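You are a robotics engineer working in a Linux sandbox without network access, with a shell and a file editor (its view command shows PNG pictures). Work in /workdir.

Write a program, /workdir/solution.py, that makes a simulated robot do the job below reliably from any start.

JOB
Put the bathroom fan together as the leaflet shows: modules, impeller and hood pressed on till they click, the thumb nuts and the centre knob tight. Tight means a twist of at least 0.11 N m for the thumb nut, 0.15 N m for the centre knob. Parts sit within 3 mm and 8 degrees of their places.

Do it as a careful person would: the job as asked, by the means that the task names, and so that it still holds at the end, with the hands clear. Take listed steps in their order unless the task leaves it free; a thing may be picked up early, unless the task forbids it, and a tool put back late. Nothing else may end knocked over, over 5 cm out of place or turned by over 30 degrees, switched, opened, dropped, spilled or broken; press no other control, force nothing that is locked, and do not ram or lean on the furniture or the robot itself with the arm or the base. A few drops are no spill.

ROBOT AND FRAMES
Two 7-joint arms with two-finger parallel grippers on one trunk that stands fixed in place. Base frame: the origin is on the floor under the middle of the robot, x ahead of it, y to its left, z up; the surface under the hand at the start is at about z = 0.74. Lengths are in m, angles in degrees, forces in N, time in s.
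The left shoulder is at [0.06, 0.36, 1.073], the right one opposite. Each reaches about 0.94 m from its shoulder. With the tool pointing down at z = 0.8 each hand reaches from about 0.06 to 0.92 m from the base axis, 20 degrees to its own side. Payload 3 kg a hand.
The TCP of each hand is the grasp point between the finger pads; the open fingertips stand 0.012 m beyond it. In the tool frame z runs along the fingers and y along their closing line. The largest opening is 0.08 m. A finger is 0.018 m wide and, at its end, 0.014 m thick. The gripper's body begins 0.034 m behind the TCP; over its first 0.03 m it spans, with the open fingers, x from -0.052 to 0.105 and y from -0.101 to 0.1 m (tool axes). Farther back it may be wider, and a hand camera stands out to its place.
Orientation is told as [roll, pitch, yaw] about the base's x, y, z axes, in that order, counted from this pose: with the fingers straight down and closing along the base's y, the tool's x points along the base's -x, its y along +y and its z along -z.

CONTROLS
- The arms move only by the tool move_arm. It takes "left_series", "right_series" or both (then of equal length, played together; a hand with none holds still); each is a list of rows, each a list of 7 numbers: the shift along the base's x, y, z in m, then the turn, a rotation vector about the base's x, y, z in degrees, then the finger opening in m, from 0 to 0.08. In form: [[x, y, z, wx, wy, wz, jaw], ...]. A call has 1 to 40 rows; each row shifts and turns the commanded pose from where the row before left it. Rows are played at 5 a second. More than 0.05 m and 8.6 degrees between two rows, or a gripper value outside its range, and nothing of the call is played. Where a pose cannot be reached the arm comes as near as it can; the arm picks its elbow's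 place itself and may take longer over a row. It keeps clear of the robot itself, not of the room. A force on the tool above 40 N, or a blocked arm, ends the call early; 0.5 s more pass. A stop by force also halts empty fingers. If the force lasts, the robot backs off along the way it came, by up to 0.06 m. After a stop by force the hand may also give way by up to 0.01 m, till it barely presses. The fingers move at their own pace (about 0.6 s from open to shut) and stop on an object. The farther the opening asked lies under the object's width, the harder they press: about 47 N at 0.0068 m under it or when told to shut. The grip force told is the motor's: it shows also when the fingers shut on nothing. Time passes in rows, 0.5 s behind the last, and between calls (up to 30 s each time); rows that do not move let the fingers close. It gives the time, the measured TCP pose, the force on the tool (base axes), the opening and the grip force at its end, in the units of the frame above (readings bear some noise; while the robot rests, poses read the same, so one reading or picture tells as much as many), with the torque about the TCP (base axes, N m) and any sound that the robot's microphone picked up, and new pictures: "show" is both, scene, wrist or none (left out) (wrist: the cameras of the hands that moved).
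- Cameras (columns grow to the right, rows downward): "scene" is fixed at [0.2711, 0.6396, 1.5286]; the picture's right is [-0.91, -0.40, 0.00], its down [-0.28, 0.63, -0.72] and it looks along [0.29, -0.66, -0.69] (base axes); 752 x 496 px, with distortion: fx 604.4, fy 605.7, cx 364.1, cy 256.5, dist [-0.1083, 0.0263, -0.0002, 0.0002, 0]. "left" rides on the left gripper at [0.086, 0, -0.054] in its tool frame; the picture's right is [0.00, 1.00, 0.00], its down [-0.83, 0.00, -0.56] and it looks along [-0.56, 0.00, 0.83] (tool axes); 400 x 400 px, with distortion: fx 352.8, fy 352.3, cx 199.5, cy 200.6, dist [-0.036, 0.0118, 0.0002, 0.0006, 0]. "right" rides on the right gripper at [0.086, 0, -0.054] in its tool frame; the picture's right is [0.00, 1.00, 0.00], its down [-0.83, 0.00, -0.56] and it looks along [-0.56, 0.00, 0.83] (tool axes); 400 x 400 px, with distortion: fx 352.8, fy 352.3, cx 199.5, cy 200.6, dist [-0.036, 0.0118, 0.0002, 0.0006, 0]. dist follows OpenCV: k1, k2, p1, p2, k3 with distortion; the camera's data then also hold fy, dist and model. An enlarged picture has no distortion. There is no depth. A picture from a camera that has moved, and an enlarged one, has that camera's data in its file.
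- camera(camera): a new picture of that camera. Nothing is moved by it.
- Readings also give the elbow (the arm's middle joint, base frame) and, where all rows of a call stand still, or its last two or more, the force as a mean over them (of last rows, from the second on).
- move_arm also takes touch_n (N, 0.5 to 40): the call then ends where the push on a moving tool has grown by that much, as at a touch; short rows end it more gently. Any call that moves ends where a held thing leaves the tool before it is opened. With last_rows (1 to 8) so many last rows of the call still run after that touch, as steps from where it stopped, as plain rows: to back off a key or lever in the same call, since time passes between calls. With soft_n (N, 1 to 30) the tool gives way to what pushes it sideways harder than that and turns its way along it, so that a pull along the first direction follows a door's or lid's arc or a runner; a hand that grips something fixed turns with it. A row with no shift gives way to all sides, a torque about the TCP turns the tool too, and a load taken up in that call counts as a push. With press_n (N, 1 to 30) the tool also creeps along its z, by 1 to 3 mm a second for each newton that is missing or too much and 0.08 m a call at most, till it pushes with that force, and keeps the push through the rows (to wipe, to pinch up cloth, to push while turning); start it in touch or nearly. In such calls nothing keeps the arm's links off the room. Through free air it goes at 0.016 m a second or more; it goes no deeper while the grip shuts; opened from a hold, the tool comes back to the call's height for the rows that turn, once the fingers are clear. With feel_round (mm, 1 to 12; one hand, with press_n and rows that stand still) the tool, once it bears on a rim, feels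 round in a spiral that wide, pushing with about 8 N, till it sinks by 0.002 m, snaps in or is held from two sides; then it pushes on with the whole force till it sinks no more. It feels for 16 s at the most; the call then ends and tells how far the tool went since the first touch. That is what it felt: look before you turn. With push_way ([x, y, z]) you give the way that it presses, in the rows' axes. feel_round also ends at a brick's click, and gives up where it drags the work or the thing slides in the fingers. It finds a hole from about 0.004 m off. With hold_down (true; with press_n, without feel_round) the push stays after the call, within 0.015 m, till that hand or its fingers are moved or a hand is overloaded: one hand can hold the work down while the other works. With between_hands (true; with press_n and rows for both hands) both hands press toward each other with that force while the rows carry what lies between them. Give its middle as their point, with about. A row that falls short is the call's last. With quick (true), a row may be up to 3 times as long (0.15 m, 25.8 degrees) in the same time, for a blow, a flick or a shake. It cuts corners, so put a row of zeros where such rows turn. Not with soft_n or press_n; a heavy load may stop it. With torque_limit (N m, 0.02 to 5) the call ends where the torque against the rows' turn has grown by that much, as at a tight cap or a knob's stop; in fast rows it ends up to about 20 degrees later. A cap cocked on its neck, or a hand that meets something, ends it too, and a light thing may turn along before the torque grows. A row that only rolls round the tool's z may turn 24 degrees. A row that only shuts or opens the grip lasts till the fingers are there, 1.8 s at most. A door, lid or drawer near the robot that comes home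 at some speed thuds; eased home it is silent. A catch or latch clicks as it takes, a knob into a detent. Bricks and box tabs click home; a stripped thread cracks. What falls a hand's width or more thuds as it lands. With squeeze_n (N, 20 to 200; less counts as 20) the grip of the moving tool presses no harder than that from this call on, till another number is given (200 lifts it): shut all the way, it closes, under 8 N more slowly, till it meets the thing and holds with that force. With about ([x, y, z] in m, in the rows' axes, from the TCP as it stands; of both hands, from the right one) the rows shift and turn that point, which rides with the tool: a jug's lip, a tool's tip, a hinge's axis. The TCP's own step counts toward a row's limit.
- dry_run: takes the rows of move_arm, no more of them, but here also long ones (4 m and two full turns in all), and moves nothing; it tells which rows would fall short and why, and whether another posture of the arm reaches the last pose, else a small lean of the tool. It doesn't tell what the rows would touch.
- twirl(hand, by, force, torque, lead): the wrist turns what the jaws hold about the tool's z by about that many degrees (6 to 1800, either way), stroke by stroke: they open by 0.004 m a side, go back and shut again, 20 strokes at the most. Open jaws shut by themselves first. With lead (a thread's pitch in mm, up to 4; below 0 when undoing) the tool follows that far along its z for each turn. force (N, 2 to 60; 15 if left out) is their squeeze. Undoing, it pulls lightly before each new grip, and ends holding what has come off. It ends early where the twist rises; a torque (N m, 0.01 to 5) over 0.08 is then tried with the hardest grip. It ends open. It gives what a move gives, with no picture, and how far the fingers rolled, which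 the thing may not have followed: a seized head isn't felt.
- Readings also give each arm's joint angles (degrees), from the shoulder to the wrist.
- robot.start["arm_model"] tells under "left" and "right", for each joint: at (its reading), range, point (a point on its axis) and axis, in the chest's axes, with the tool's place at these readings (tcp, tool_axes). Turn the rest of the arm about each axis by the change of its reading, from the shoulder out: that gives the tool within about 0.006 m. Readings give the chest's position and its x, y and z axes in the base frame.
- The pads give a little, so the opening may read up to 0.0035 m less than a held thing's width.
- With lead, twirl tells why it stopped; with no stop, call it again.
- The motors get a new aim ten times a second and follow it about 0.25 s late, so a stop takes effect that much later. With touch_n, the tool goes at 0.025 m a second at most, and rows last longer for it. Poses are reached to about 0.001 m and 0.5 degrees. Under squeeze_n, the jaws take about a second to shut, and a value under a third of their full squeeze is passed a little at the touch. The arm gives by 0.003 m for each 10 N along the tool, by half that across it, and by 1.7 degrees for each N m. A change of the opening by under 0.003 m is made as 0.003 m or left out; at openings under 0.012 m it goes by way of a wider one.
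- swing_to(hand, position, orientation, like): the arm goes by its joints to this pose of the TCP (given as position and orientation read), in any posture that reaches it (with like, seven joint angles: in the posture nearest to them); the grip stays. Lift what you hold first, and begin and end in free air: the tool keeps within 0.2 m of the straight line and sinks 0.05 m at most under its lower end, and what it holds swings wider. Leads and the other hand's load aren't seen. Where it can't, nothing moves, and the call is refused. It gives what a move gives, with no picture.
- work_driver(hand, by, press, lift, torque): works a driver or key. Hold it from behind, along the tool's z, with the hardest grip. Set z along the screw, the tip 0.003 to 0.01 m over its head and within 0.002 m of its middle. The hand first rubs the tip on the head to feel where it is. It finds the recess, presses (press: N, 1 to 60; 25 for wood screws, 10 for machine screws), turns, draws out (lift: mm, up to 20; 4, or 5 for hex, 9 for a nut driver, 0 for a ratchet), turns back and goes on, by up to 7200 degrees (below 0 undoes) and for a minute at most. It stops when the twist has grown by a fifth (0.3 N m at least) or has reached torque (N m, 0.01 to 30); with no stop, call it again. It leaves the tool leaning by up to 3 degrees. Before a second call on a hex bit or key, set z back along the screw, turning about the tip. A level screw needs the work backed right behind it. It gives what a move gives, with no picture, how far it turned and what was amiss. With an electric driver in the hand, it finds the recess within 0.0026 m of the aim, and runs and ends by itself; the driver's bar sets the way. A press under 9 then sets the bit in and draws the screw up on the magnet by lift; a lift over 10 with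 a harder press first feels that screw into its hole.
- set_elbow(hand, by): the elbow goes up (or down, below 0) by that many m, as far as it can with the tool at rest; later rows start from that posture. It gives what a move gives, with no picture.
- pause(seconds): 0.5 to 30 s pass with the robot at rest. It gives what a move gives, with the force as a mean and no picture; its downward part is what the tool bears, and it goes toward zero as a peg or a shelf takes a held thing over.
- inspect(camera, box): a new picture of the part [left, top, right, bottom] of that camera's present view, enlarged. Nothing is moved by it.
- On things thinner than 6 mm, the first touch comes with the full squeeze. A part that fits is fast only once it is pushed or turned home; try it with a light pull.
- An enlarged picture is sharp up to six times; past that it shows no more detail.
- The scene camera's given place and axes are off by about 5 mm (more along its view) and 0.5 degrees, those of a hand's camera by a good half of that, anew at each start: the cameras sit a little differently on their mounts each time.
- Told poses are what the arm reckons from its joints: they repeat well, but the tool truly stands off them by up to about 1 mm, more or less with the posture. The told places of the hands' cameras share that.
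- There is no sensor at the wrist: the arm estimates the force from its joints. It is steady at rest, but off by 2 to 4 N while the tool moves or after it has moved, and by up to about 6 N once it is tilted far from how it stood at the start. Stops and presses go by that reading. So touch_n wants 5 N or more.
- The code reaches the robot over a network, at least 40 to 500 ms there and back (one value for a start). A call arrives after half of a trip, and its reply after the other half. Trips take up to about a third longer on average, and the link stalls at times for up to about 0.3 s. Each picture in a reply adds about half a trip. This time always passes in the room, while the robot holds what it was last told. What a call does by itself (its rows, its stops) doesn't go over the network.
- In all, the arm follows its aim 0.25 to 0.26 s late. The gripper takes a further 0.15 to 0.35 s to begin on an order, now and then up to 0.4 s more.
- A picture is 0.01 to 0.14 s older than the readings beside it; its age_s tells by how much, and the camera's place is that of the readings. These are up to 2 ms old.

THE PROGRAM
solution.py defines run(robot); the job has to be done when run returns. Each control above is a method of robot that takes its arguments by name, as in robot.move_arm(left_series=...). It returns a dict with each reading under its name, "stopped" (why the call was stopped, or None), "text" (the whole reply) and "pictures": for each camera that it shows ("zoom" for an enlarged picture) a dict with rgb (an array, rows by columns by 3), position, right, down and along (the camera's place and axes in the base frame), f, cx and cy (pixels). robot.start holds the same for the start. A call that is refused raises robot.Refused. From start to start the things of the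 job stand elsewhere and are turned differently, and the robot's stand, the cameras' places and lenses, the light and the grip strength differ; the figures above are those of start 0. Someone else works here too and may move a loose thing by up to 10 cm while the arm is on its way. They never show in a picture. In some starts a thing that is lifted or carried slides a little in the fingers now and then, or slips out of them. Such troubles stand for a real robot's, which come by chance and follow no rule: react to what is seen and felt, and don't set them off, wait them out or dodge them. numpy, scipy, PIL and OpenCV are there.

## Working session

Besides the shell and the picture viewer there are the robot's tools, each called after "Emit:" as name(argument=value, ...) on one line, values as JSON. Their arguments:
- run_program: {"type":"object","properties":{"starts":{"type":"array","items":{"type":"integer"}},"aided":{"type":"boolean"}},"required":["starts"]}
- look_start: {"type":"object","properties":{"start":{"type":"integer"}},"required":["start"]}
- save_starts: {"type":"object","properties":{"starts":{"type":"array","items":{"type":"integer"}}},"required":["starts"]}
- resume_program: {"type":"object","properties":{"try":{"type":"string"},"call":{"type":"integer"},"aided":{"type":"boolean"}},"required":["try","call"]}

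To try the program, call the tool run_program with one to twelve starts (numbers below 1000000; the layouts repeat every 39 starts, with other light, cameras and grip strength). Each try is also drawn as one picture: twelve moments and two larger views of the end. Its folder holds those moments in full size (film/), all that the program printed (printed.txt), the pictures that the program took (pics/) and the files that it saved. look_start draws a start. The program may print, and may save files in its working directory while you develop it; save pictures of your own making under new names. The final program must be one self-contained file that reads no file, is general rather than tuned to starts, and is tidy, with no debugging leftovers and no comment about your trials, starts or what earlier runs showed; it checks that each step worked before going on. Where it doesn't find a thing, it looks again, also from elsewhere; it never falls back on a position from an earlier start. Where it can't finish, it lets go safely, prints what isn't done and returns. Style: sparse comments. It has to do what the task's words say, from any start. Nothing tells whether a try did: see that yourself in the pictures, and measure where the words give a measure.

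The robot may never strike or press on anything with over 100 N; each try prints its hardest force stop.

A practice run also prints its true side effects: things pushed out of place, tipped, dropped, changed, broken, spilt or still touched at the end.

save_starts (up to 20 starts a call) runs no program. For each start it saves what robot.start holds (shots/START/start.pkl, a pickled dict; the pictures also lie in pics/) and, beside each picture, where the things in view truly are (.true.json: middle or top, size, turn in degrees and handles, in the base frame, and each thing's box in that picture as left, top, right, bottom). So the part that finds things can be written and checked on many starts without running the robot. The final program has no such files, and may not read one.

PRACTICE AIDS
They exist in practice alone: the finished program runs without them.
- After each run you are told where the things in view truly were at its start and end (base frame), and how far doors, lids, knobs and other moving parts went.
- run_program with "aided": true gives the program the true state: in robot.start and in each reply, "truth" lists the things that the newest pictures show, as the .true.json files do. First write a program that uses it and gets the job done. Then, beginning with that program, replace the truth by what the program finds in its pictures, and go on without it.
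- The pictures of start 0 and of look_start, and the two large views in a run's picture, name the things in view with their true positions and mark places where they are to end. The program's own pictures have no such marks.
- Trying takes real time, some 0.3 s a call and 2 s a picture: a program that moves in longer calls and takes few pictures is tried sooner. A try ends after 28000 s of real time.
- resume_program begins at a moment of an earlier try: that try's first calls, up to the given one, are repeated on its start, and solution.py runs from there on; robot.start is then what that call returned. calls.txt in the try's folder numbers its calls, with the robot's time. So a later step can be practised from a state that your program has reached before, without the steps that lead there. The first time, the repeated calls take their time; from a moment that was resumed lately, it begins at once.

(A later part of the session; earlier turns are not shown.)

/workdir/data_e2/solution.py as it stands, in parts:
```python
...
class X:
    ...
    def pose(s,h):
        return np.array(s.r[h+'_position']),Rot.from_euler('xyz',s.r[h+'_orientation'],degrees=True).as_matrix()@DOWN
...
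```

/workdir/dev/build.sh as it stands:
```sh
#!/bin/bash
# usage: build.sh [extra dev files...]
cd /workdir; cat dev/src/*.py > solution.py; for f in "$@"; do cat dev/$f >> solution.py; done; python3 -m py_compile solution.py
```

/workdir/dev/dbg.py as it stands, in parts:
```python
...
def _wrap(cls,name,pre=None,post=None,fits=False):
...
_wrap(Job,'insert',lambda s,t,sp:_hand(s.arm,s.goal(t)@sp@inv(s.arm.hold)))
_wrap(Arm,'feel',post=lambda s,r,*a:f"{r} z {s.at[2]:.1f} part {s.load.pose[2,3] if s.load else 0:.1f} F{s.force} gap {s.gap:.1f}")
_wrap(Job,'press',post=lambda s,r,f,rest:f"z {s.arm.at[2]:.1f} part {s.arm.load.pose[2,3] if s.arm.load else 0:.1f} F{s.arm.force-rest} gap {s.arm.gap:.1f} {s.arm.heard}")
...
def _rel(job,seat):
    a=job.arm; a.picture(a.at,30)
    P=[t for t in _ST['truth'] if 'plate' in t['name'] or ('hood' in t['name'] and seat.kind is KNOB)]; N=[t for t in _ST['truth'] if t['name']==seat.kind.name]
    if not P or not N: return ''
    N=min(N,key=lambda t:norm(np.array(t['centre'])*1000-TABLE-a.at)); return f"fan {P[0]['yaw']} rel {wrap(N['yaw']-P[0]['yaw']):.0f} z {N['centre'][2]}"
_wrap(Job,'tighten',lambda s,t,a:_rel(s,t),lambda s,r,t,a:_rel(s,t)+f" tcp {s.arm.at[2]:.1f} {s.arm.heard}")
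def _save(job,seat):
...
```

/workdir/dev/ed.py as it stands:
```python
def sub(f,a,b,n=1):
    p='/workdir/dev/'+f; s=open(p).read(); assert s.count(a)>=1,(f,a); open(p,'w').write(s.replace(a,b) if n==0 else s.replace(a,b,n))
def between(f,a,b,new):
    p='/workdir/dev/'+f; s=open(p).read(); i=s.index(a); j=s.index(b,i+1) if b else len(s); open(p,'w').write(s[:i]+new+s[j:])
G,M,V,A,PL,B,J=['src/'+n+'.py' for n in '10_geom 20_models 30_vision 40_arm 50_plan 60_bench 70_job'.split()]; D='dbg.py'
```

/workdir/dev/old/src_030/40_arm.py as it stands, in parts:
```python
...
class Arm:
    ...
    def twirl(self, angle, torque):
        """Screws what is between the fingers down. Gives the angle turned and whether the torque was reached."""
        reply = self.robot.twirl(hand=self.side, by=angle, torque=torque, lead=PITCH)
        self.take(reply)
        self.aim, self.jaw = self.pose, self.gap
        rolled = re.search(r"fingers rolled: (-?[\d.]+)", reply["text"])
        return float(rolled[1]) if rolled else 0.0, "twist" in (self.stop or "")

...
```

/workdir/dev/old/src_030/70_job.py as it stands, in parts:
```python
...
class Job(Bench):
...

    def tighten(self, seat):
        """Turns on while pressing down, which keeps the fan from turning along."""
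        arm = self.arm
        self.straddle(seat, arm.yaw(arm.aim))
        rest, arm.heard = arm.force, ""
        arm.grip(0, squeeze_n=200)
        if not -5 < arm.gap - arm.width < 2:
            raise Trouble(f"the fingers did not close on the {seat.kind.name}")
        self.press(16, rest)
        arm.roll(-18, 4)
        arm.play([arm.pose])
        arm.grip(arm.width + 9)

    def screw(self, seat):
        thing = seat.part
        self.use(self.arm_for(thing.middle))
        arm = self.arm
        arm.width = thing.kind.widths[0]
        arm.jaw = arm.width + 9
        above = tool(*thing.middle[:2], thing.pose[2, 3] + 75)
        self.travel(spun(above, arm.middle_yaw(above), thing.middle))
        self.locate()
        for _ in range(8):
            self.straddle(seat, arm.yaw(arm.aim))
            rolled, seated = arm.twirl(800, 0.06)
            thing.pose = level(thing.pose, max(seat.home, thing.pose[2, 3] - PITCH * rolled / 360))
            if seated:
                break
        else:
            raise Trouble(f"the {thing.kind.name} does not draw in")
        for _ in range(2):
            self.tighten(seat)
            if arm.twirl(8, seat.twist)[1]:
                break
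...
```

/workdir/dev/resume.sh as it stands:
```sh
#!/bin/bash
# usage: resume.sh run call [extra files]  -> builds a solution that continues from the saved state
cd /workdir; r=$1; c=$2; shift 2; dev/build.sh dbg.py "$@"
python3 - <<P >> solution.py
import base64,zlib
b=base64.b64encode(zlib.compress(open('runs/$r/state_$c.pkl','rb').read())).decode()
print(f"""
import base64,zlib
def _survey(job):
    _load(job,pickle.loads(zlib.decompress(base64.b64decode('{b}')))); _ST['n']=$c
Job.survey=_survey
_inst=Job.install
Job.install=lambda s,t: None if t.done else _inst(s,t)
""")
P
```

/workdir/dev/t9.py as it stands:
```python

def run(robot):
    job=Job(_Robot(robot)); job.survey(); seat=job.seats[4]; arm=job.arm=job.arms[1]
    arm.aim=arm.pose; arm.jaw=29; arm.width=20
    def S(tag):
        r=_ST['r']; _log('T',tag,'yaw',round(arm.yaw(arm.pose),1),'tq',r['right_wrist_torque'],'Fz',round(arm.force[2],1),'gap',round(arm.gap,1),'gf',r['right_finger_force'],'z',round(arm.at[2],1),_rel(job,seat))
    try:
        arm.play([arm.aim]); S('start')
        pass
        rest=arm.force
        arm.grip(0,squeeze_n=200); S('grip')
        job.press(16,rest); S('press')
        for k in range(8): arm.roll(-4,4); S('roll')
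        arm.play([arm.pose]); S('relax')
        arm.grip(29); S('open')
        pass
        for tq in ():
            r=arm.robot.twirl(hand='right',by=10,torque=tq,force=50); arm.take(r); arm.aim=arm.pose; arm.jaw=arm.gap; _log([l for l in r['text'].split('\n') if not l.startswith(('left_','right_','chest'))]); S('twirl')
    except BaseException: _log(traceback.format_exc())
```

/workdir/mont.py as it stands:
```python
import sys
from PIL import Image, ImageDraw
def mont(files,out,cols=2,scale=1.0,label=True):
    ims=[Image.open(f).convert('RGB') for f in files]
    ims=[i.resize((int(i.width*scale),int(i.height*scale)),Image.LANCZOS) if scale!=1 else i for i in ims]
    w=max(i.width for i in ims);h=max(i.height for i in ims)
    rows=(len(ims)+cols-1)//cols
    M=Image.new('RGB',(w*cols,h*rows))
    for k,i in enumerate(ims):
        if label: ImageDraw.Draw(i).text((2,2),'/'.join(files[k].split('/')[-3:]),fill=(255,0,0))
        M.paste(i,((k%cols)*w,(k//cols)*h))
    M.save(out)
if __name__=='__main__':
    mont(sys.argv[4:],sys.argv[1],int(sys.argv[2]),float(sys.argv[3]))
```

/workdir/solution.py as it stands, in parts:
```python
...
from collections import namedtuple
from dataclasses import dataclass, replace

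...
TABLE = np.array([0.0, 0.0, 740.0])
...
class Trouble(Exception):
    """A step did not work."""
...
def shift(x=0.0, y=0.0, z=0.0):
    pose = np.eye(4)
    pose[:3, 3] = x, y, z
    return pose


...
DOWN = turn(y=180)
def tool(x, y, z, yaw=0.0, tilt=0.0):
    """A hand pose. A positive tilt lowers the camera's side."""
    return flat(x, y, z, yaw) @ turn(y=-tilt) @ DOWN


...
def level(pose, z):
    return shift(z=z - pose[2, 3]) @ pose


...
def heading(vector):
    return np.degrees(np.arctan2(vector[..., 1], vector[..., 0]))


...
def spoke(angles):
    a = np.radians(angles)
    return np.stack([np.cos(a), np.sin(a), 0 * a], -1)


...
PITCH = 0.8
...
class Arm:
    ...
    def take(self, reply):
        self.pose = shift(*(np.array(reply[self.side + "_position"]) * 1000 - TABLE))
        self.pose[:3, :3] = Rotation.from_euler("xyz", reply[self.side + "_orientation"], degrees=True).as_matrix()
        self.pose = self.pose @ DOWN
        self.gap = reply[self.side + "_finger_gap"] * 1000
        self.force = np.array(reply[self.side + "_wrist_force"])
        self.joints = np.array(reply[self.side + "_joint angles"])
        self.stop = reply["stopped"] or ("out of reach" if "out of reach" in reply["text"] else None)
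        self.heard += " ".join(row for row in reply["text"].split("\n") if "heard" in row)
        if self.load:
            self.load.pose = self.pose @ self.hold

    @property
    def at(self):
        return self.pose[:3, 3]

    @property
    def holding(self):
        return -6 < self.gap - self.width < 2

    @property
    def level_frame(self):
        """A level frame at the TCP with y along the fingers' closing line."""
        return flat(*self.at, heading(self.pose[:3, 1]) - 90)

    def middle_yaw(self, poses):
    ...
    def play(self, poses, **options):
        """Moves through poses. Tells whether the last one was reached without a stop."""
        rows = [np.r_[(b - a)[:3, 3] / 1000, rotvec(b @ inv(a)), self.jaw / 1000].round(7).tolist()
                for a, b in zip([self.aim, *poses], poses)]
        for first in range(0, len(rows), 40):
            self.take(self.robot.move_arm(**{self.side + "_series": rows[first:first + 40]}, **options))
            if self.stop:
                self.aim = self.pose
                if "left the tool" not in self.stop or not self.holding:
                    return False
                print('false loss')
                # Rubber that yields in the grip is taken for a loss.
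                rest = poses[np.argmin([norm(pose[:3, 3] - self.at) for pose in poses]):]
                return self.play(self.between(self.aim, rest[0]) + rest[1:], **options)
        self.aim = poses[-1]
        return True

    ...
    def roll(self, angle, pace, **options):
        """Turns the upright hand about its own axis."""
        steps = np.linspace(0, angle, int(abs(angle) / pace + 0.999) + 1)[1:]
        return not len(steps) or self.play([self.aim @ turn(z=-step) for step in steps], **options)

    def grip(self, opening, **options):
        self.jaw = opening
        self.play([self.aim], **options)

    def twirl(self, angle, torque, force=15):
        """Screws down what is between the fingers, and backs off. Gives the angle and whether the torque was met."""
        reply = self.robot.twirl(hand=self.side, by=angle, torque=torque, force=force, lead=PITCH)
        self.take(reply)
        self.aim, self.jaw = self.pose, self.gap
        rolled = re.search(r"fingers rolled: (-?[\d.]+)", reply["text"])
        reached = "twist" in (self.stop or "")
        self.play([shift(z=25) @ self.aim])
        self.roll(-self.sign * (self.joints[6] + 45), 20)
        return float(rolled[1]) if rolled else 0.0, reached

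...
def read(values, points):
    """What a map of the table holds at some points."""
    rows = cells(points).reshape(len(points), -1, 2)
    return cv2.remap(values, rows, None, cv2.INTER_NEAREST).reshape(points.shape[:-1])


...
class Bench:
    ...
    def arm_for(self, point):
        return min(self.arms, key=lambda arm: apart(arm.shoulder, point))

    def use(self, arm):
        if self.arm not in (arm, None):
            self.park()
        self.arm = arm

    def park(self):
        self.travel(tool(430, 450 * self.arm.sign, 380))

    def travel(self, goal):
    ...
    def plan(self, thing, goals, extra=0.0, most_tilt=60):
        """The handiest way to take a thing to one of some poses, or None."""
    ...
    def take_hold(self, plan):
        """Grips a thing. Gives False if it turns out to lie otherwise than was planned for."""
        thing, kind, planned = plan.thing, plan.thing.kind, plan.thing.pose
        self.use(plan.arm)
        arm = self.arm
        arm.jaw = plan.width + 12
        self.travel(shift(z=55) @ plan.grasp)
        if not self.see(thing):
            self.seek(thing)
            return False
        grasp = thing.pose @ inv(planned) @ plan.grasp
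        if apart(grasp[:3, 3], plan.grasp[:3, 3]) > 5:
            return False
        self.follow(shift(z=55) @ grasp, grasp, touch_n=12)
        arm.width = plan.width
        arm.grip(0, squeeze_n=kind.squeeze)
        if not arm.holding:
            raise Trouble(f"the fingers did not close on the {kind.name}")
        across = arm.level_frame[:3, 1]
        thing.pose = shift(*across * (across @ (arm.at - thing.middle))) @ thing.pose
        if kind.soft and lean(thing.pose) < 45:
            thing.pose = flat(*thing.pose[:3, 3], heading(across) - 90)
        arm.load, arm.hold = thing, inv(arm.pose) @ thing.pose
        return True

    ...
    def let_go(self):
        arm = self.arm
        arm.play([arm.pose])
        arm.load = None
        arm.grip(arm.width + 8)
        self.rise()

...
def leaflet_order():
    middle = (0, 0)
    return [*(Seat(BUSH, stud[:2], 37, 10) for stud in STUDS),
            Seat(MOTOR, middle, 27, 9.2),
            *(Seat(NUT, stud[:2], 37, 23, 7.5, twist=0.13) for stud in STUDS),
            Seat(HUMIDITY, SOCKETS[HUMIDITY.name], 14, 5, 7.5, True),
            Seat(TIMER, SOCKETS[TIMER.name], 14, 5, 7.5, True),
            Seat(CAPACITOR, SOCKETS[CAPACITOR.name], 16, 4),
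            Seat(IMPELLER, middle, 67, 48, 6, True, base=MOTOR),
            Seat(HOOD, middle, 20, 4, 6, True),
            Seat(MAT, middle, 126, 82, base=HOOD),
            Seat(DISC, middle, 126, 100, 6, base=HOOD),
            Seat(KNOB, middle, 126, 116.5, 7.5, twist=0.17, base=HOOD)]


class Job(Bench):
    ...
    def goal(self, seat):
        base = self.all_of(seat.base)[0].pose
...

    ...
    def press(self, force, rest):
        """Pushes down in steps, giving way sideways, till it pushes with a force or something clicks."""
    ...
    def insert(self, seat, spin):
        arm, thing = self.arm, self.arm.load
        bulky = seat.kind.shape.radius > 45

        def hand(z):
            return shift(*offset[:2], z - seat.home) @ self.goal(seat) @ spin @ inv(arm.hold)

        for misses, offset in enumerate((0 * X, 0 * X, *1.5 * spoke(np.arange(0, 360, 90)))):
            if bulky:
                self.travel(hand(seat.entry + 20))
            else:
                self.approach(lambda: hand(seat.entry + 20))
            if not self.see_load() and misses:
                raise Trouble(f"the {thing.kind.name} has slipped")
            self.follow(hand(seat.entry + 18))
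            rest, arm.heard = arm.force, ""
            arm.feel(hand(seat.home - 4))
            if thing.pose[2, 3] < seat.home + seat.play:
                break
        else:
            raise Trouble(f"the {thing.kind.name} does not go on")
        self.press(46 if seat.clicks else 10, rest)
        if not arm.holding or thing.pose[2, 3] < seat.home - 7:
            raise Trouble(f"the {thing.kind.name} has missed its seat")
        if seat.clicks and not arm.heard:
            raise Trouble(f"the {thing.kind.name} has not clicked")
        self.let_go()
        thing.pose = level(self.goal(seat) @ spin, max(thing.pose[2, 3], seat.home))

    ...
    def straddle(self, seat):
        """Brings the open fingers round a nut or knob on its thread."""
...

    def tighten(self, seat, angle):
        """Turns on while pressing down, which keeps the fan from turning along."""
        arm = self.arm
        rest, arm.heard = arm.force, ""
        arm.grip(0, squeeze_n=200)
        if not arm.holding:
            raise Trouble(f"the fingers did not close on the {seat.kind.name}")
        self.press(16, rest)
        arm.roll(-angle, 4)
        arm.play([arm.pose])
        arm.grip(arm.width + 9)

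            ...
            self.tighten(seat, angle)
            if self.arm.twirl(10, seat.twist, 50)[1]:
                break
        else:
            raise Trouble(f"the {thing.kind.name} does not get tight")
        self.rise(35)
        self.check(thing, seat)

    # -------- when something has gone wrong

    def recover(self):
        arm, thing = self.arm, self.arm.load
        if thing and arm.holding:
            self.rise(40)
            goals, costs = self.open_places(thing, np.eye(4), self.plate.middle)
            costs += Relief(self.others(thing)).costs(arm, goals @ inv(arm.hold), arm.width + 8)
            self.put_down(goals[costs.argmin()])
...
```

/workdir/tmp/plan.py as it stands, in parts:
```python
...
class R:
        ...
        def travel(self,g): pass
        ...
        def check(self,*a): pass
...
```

Emit:
resume_program(try="032_start8", call=197, aided=true)

```text
start 8: the program ran to its end; ended at 501 s after 31 calls; force stops 0; side effects: none; picture: runs/035_start8/film.png
truly, at the start (base frame, m): fan back plate middle [0.671, -0.103, 0.758], turned 0.0 degrees; rubber bush middle [0.603, 0.353, 0.745], turned -43.0 degrees; rubber bush middle [0.526, 0.339, 0.745], turned -34.0 degrees; rubber bush middle [0.922, 0.278, 0.745], turned 142.0 degrees; fan motor middle [0.695, 0.103, 0.769], turned 30.0 degrees; capacitor middle [0.509, 0.21, 0.757], turned 10.0 degrees; filter mat middle [0.846, -0.538, 0.748], turned 83.0 degrees; front disc middle [0.544, -0.31, 0.748], turned -83.0 degrees; thumb nut middle [0.501, 0.006, 0.746], turned 24.0 degrees; thumb nut middle [0.627, 0.273, 0.746], turned 52.0 degrees; thumb nut middle [0.662, 0.221, 0.746], turned -158.0 degrees; impeller middle [0.729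, 0.382, 0.753], turned -93.0 degrees; timer module middle [0.562, 0.154, 0.751], turned 78.0 degrees; humidity module middle [0.618, 0.438, 0.751], turned -63.0 degrees; fan hood middle [0.739, -0.345, 0.801], turned -85.0 degrees; centre knob middle [0.658, -0.548, 0.749], turned 114.0 degrees
truly, at the end (base frame, m): fan back plate middle [0.667, -0.103, 0.758], turned 1.0 degrees; rubber bush middle [0.666, -0.048, 0.755], turned -63.0 degrees; rubber bush middle [0.714, -0.13, 0.755], turned 175.0 degrees; fan motor middle [0.666, -0.088, 0.777], turned 1.0 degrees; capacitor middle [0.509, 0.21, 0.757], turned 10.0 degrees; filter mat middle [0.846, -0.538, 0.748], turned 83.0 degrees; front disc middle [0.544, -0.31, 0.748], turned -83.0 degrees; thumb nut middle [0.666, -0.048, 0.769], turned 19.0 degrees; thumb nut middle [0.627, 0.273, 0.746], turned 52.0 degrees; thumb nut middle [0.662, 0.221, 0.746], turned -158.0 degrees; impeller middle [0.729, 0.382, 0.753], turned -93.0 degrees; timer module middle [0.562, 0.154, 0.751], turned 78.0 degrees; humidity module middle [0.618, 0.438, 0.751], turned -63.0 degrees; fan hood middle [0.739, -0.345, 0.801], turned -85.0 degrees; centre knob middle [0.658, -0.548, 0.749], turned 114.0 degrees; fan leaflet middle [1.023, -0.18, 0.873], turned -82.0 degrees
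```

```bash
cd /workdir; d=$(ls -d runs/*_start8 | tail -1); cut -c1-130 $d/log.txt; python3 mont.py tmp/m.png 3 1.0 $(ls $d/pics/*zoom.png | sed -n '1p;2p;7p')
```

```text
 486.0 #161  T start yaw 72.4 tq [-0.16, -0.22, 0.26] Fz -0.3 gap 30.1 gf 0.0 z 39.4 fan 0.0 rel 34 z 0.769
 487.4 #163  T grip yaw 72.3 tq [-0.08, -0.26, 0.22] Fz -0.4 gap 18.9 gf 45.2 z 39.4 fan 1.0 rel 33 z 0.769
 490.9 #167  press z 39.4 part 0.0 F[-2.  -0.7 15.5] gap 18.9 
 490.9 #168  T press yaw 72.3 tq [-0.18, -0.08, 0.24] Fz 15.2 gap 18.9 gf 44.9 z 39.4 fan 1.0 rel 33 z 0.769
 491.9 #170  T roll yaw 68.2 tq [0.04, 0.04, 0.42] Fz 13.6 gap 18.5 gf 44.9 z 39.2 fan 1.0 rel 31 z 0.769
 493.1 #172  T roll yaw 64.1 tq [0.08, -0.12, 0.3] Fz 11.6 gap 18.5 gf 44.9 z 38.8 fan 1.0 rel 31 z 0.769
 494.1 #174  T roll yaw 60.2 tq [-0.18, -0.23, 0.27] Fz 12.9 gap 17.8 gf 45.2 z 38.5 fan 1.0 rel 31 z 0.769
 495.1 #176  T roll yaw 56.5 tq [-0.09, 0.03, 0.39] Fz 13.2 gap 17.8 gf 45.2 z 38.2 fan 1.0 rel 31 z 0.769
 496.1 #178  T roll yaw 52.3 tq [-0.17, 0.18, 0.48] Fz 13.3 gap 17.8 gf 45.0 z 38.1 fan 1.0 rel 28 z 0.769
 497.1 #180  T roll yaw 48.5 tq [-0.15, 0.08, 0.52] Fz 14.6 gap 17.8 gf 45.3 z 38.0 fan 1.0 rel 25 z 0.769
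 498.1 #182  T roll yaw 44.7 tq [-0.1, -0.08, 0.42] Fz 12.7 gap 17.8 gf 45.3 z 37.8 fan 1.0 rel 22 z 0.769
 499.1 #184  T roll yaw 40.6 tq [-0.07, 0.18, 0.57] Fz 11.5 gap 17.8 gf 45.0 z 37.8 fan 1.0 rel 18 z 0.769
 500.1 #186  T relax yaw 40.5 tq [-0.1, 0.24, 0.39] Fz -1.0 gap 17.8 gf 45.1 z 37.8 fan 1.0 rel 18 z 0.769
 501.3 #188  T open yaw 40.5 tq [-0.1, 0.11, 0.26] Fz -1.2 gap 28.7 gf 0.0 z 37.8 fan 1.0 rel 18 z 0.769
```

View /workdir/tmp/m.png

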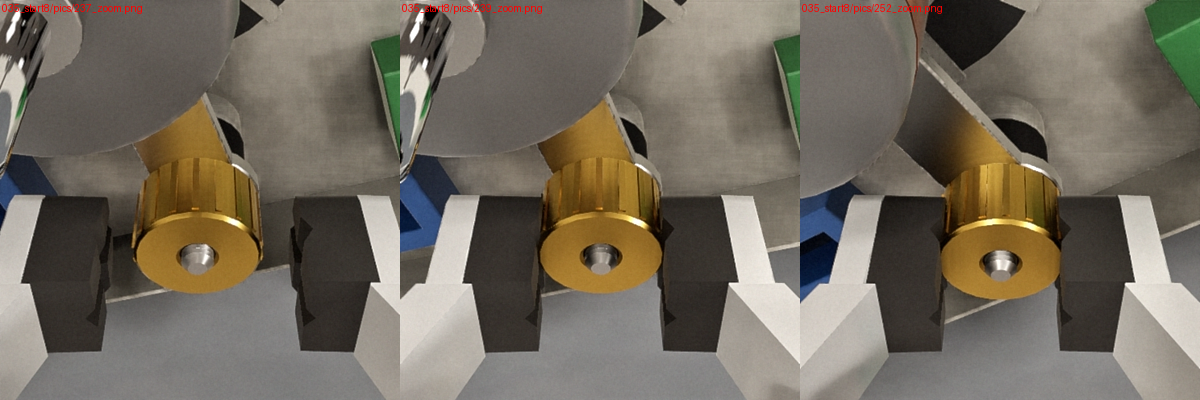

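```bash
cd /workdir && sed -i "s/for k in range(8): arm.roll(-4,4); S('roll')/for k in range(13): arm.roll(-8,4); S('roll '+arm.heard)/" dev/t9.py; dev/resume.sh 032_start8 159 t9.py
```

```text
(no output)
```

Emit:
resume_program(try="032_start8", call=197, aided=true)

```text
start 8: the program ran to its end; ended at 509 s after 41 calls; force stops 0; side effects: none; picture: runs/036_start8/film.png
truly, at the start (base frame, m): fan back plate middle [0.671, -0.103, 0.758], turned 0.0 degrees; rubber bush middle [0.603, 0.353, 0.745], turned -43.0 degrees; rubber bush middle [0.526, 0.339, 0.745], turned -34.0 degrees; rubber bush middle [0.922, 0.278, 0.745], turned 142.0 degrees; fan motor middle [0.695, 0.103, 0.769], turned 30.0 degrees; capacitor middle [0.509, 0.21, 0.757], turned 10.0 degrees; filter mat middle [0.846, -0.538, 0.748], turned 83.0 degrees; front disc middle [0.544, -0.31, 0.748], turned -83.0 degrees; thumb nut middle [0.501, 0.006, 0.746], turned 24.0 degrees; thumb nut middle [0.627, 0.273, 0.746], turned 52.0 degrees; thumb nut middle [0.662, 0.221, 0.746], turned -158.0 degrees; impeller middle [0.729, 0.382, 0.753], turned -93.0 degrees; timer module middle [0.562, 0.154, 0.751], turned 78.0 degrees; humidity module middle [0.618, 0.438, 0.751], turned -63.0 degrees; fan hood middle [0.739, -0.345, 0.801], turned -85.0 degrees; centre knob middle [0.658, -0.548, 0.749], turned 114.0 degrees
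truly, at the end (base frame, m): fan back plate middle [0.665, -0.103, 0.758], turned 0.0 degrees; rubber bush middle [0.665, -0.048, 0.755], turned -63.0 degrees; rubber bush middle [0.712, -0.131, 0.755], turned 174.0 degrees; fan motor middle [0.665, -0.089, 0.777], turned 0.0 degrees; capacitor middle [0.509, 0.21, 0.757], turned 10.0 degrees; filter mat middle [0.846, -0.538, 0.748], turned 83.0 degrees; front disc middle [0.544, -0.31, 0.748], turned -83.0 degrees; thumb nut middle [0.665, -0.048, 0.769], turned -10.0 degrees; thumb nut middle [0.627, 0.273, 0.746], turned 52.0 degrees; thumb nut middle [0.662, 0.221, 0.746], turned -158.0 degrees; impeller middle [0.729, 0.382, 0.753], turned -93.0 degrees; timer module middle [0.562, 0.154, 0.751], turned 78.0 degrees; humidity module middle [0.618, 0.438, 0.751], turned -63.0 degrees; fan hood middle [0.739, -0.345, 0.801], turned -85.0 degrees; centre knob middle [0.658, -0.548, 0.749], turned 114.0 degrees; fan leaflet middle [1.023, -0.18, 0.873], turned -82.0 degrees
```

```bash
cd /workdir; d=$(ls -d runs/*_start8 | tail -1); cut -c1-130 $d/log.txt
```

```text
 486.0 #161  T start yaw 72.4 tq [-0.16, -0.22, 0.26] Fz -0.3 gap 30.1 gf 0.0 z 39.4 fan 0.0 rel 34 z 0.769
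 487.4 #163  T grip yaw 72.3 tq [-0.08, -0.26, 0.22] Fz -0.4 gap 18.9 gf 45.2 z 39.4 fan 1.0 rel 33 z 0.769
 490.9 #167  press z 39.4 part 0.0 F[-2.  -0.7 15.5] gap 18.9 
 490.9 #168  T press yaw 72.3 tq [-0.16, -0.06, 0.24] Fz 15.2 gap 18.9 gf 44.9 z 39.4 fan 1.0 rel 33 z 0.769
 492.1 #170  T roll  yaw 64.3 tq [0.03, 0.06, 0.38] Fz 15.1 gap 18.5 gf 44.9 z 38.9 fan 1.0 rel 31 z 0.769
 493.3 #172  T roll  yaw 56.4 tq [-0.02, -0.01, 0.3] Fz 11.0 gap 17.8 gf 45.2 z 38.4 fan 1.0 rel 31 z 0.769
 494.5 #174  T roll  yaw 48.5 tq [-0.17, -0.09, 0.61] Fz 11.7 gap 17.8 gf 45.5 z 38.2 fan 1.0 rel 25 z 0.769
 495.8 #176  T roll  yaw 40.9 tq [-0.09, 0.05, 0.63] Fz 11.5 gap 17.8 gf 45.1 z 38.0 fan 1.0 rel 18 z 0.769
 497.0 #178  T roll  yaw 32.9 tq [0.08, 0.1, 0.8] Fz 12.8 gap 17.8 gf 44.6 z 37.9 fan 1.0 rel 11 z 0.769
 498.2 #180  T roll  yaw 24.9 tq [-0.45, -0.14, 0.69] Fz 10.9 gap 17.8 gf 45.2 z 37.8 fan 0.0 rel 6 z 0.769
 499.4 #182  T roll  yaw 17.2 tq [0.03, 0.07, 0.54] Fz 10.1 gap 18.2 gf 45.2 z 37.5 fan 0.0 rel 1 z 0.769
 500.6 #184  T roll  yaw 8.9 tq [0.1, -0.02, 0.65] Fz 12.2 gap 18.9 gf 45.0 z 36.9 fan 0.0 rel 1 z 0.769
 501.8 #186  T roll  yaw 0.7 tq [-0.05, 0.07, 0.46] Fz 10.8 gap 18.9 gf 44.6 z 36.4 fan 0.0 rel 1 z 0.769
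 503.1 #188  T roll  yaw -7.7 tq [-0.29, 0.16, 0.22] Fz 9.9 gap 18.9 gf 45.0 z 36.1 fan 0.0 rel 1 z 0.769
 504.5 #190  T roll  yaw -15.9 tq [-0.01, 0.09, 0.18] Fz 8.8 gap 18.2 gf 45.5 z 35.6 fan 0.0 rel 1 z 0.769
 505.7 #192  T roll  yaw -23.5 tq [-0.21, 0.1, 0.25] Fz 9.3 gap 17.8 gf 44.9 z 35.3 fan 0.0 rel -2 z 0.769
 507.0 #194  T roll  yaw -31.7 tq [-0.13, -0.11, 0.55] Fz 8.3 gap 17.8 gf 45.5 z 35.3 fan 0.0 rel -10 z 0.769
 508.0 #196  T relax yaw -31.7 tq [-0.09, 0.04, 0.35] Fz 0.3 gap 17.8 gf 45.5 z 35.3 fan 0.0 rel -10 z 0.769
 509.1 #198  T open yaw -31.8 tq [0.11, -0.09, 0.34] Fz -1.2 gap 28.7 gf 0.0 z 35.4 fan 0.0 rel -10 z 0.769
```

View /workdir/runs/032_start1/film.png

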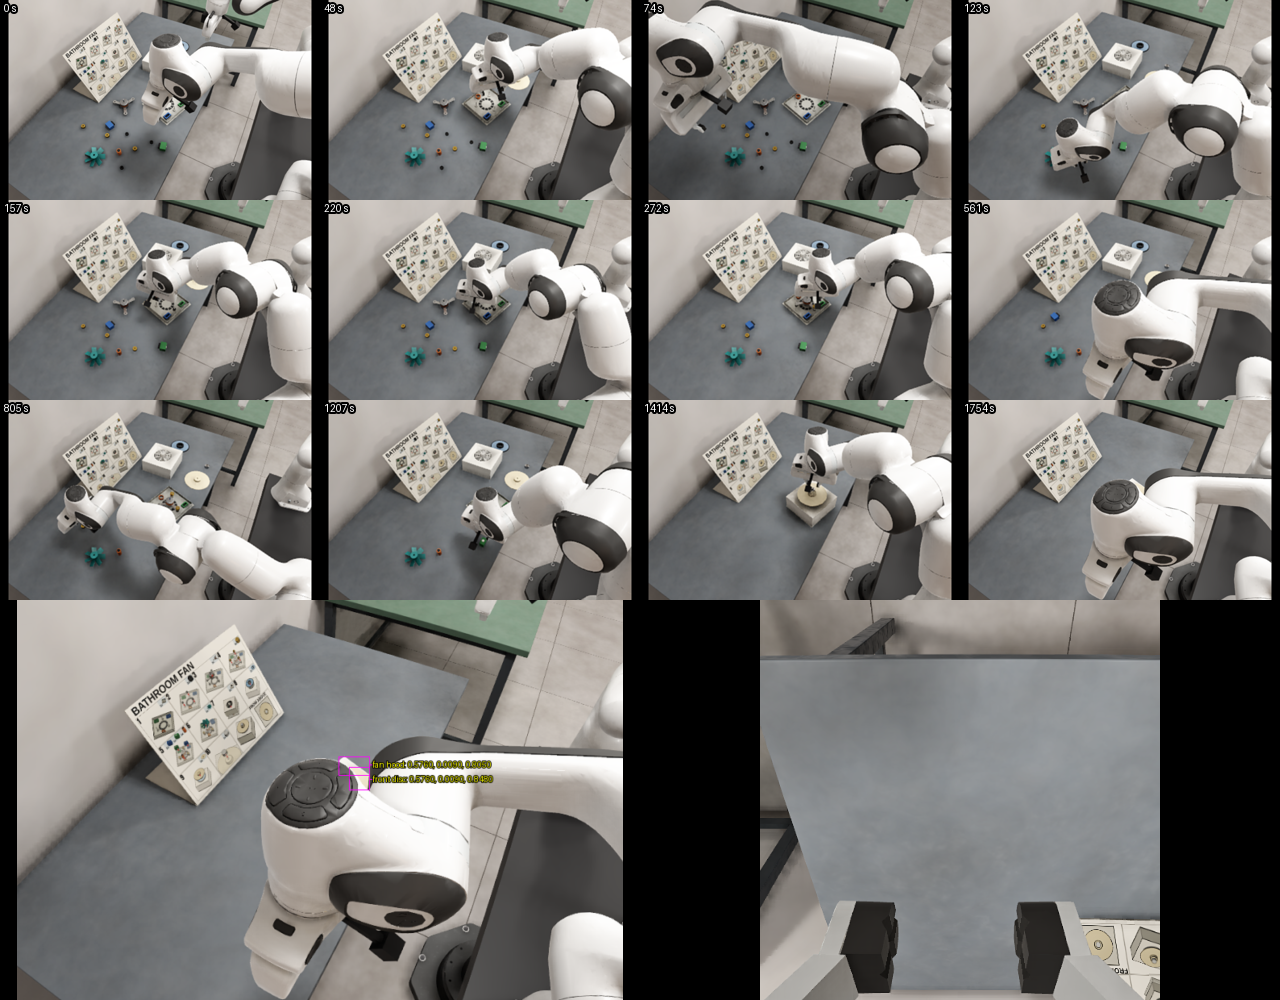

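```bash
cd /workdir && python3 - <<'P'
exec(open('/workdir/dev/ed.py').read())
sub(A,'''        self.joints = np.array''','''        self.twist = reply[self.side + "_wrist_torque"][2]
        self.joints = np.array''')
between(A,'''                self.aim = self.pose
                if "left the tool"''','''        self.aim = poses[-1]''','''                self.aim = self.pose
                return False
''')
sub(A,'''    @property
    def level_frame(self):''','''    @property
    def wound_up(self):
        return abs(self.joints[2]) > 80

    @property
    def level_frame(self):''')
sub(A,'''    def twirl(self, angle, torque, force=15):''','''    def unwind(self):
        """Brings the shoulder back to its usual posture, with the hand ending where it is."""
        like = [-self.sign * heading(self.at - self.shoulder), 15, 0, 110, 0, 55, self.joints[6]]
        orientation = Rotation.from_matrix((self.pose @ DOWN)[:3, :3]).as_euler("xyz", degrees=True)
        with suppress(self.robot.Refused):
            self.take(self.robot.swing_to(hand=self.side, position=((self.at + TABLE) / 1000).tolist(),
                                          orientation=orientation.tolist(), like=np.round(like, 1).tolist()))
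            self.aim = self.pose

    def twirl(self, angle, torque):''')
sub(A,"torque=torque, force=force, lead","torque=torque, lead")
sub(G,"from dataclasses import","from contextlib import suppress\nfrom dataclasses import")
sub(B,'''        self.travel(tool(430, 450 * self.arm.sign, 380))
''','''        self.travel(tool(640, 520 * self.arm.sign, 250))
        if self.arm.wound_up:
            self.arm.unwind()
''')
sub(B,'''        self.travel(shift(z=55) @ plan.grasp)
''','''        self.travel(shift(z=55) @ plan.grasp)
        if arm.wound_up:
            self.park()
            self.travel(shift(z=55) @ plan.grasp)
''')
between(J,"    def tighten(","    # -------- when something",'''    def tighten(self, seat):
        """Turns on while pressing down, which keeps the fan from turning along. Gives the twist borne."""
        arm, idle, twists = self.arm, [], []
        for _ in range(3):
            arm.roll(-4, 4)
            idle.append(arm.twist)
        rest, arm.heard = arm.force, ""
        arm.grip(0, squeeze_n=200)
        if not arm.holding:
            raise Trouble(f"the fingers did not close on the {seat.kind.name}")
        self.press(16, rest)
        # The pads may slide over the ribs for some 20 degrees before they bite.
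        while len(twists) < 8 and sum(twists[-2:]) / 2 < seat.twist + 0.17:
            arm.roll(-5, 5)
            twists.append(arm.twist - np.mean(idle))
        arm.play([arm.pose])
        self.let_go()
        return np.convolve(twists, (0.5, 0.5)).max()

    def screw(self, seat):
        thing = seat.part
        self.use(self.arm_for(thing.middle))
        for _ in range(10):
            self.straddle(seat)
            rolled, seated = self.arm.twirl(800, 0.06)
            thing.pose = level(thing.pose, max(seat.home, thing.pose[2, 3] - PITCH * rolled / 360))
            if seated:
                self.straddle(seat)
                if self.tighten(seat) > seat.twist + 0.04:
                    return self.check(thing, seat)
        raise Trouble(f"the {thing.kind.name} does not get tight")

''')
sub(J,"twist=0.13)","twist=0.11)"); sub(J,"twist=0.17,","twist=0.15,")
sub(J,"(0 * X, 0 * X, *1.5 * spoke(np.arange(0, 360, 90)))","(0 * X, 0 * X, 1.8 * X, -1.8 * X, 1.5 * Y, -1.5 * Y)")
sub(J,"return shift(*offset[:2], z - seat.home) @ self.goal(seat) @ spin @ inv(arm.hold)","return shift(z=z - seat.home) @ self.goal(seat) @ spin @ inv(arm.hold) @ shift(*offset)")
sub(D,'''_wrap(Job,'tighten',lambda s,t,a:_rel(s,t),lambda s,r,t,a:_rel(s,t)+f" tcp {s.arm.at[2]:.1f} {s.arm.heard}")''','''_wrap(Job,'tighten',_rel,lambda s,r,t:_rel(s,t)+f" twist {r:.2f} {s.arm.heard}")
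_wrap(Arm,'unwind',lambda s:f"J{s.joints}",lambda s,r:f"J{s.joints} {s.stop}")''')
sub(D,'''f"{r} z {s.at[2]:.1f} part''','''f"{r} off{(s.pose-a[0])[:2,3]} z {s.at[2]:.1f} part''')
P
dev/build.sh dbg.py; OMP_NUM_THREADS=1 timeout 500 python3 tmp/plan.py 0 | cut -c1-200; python3 -m pyflakes solution.py 2>/dev/null | head
```

```text
0 5s SLIDE[-30  20]1 [humR33/119] [timL33/114]
```

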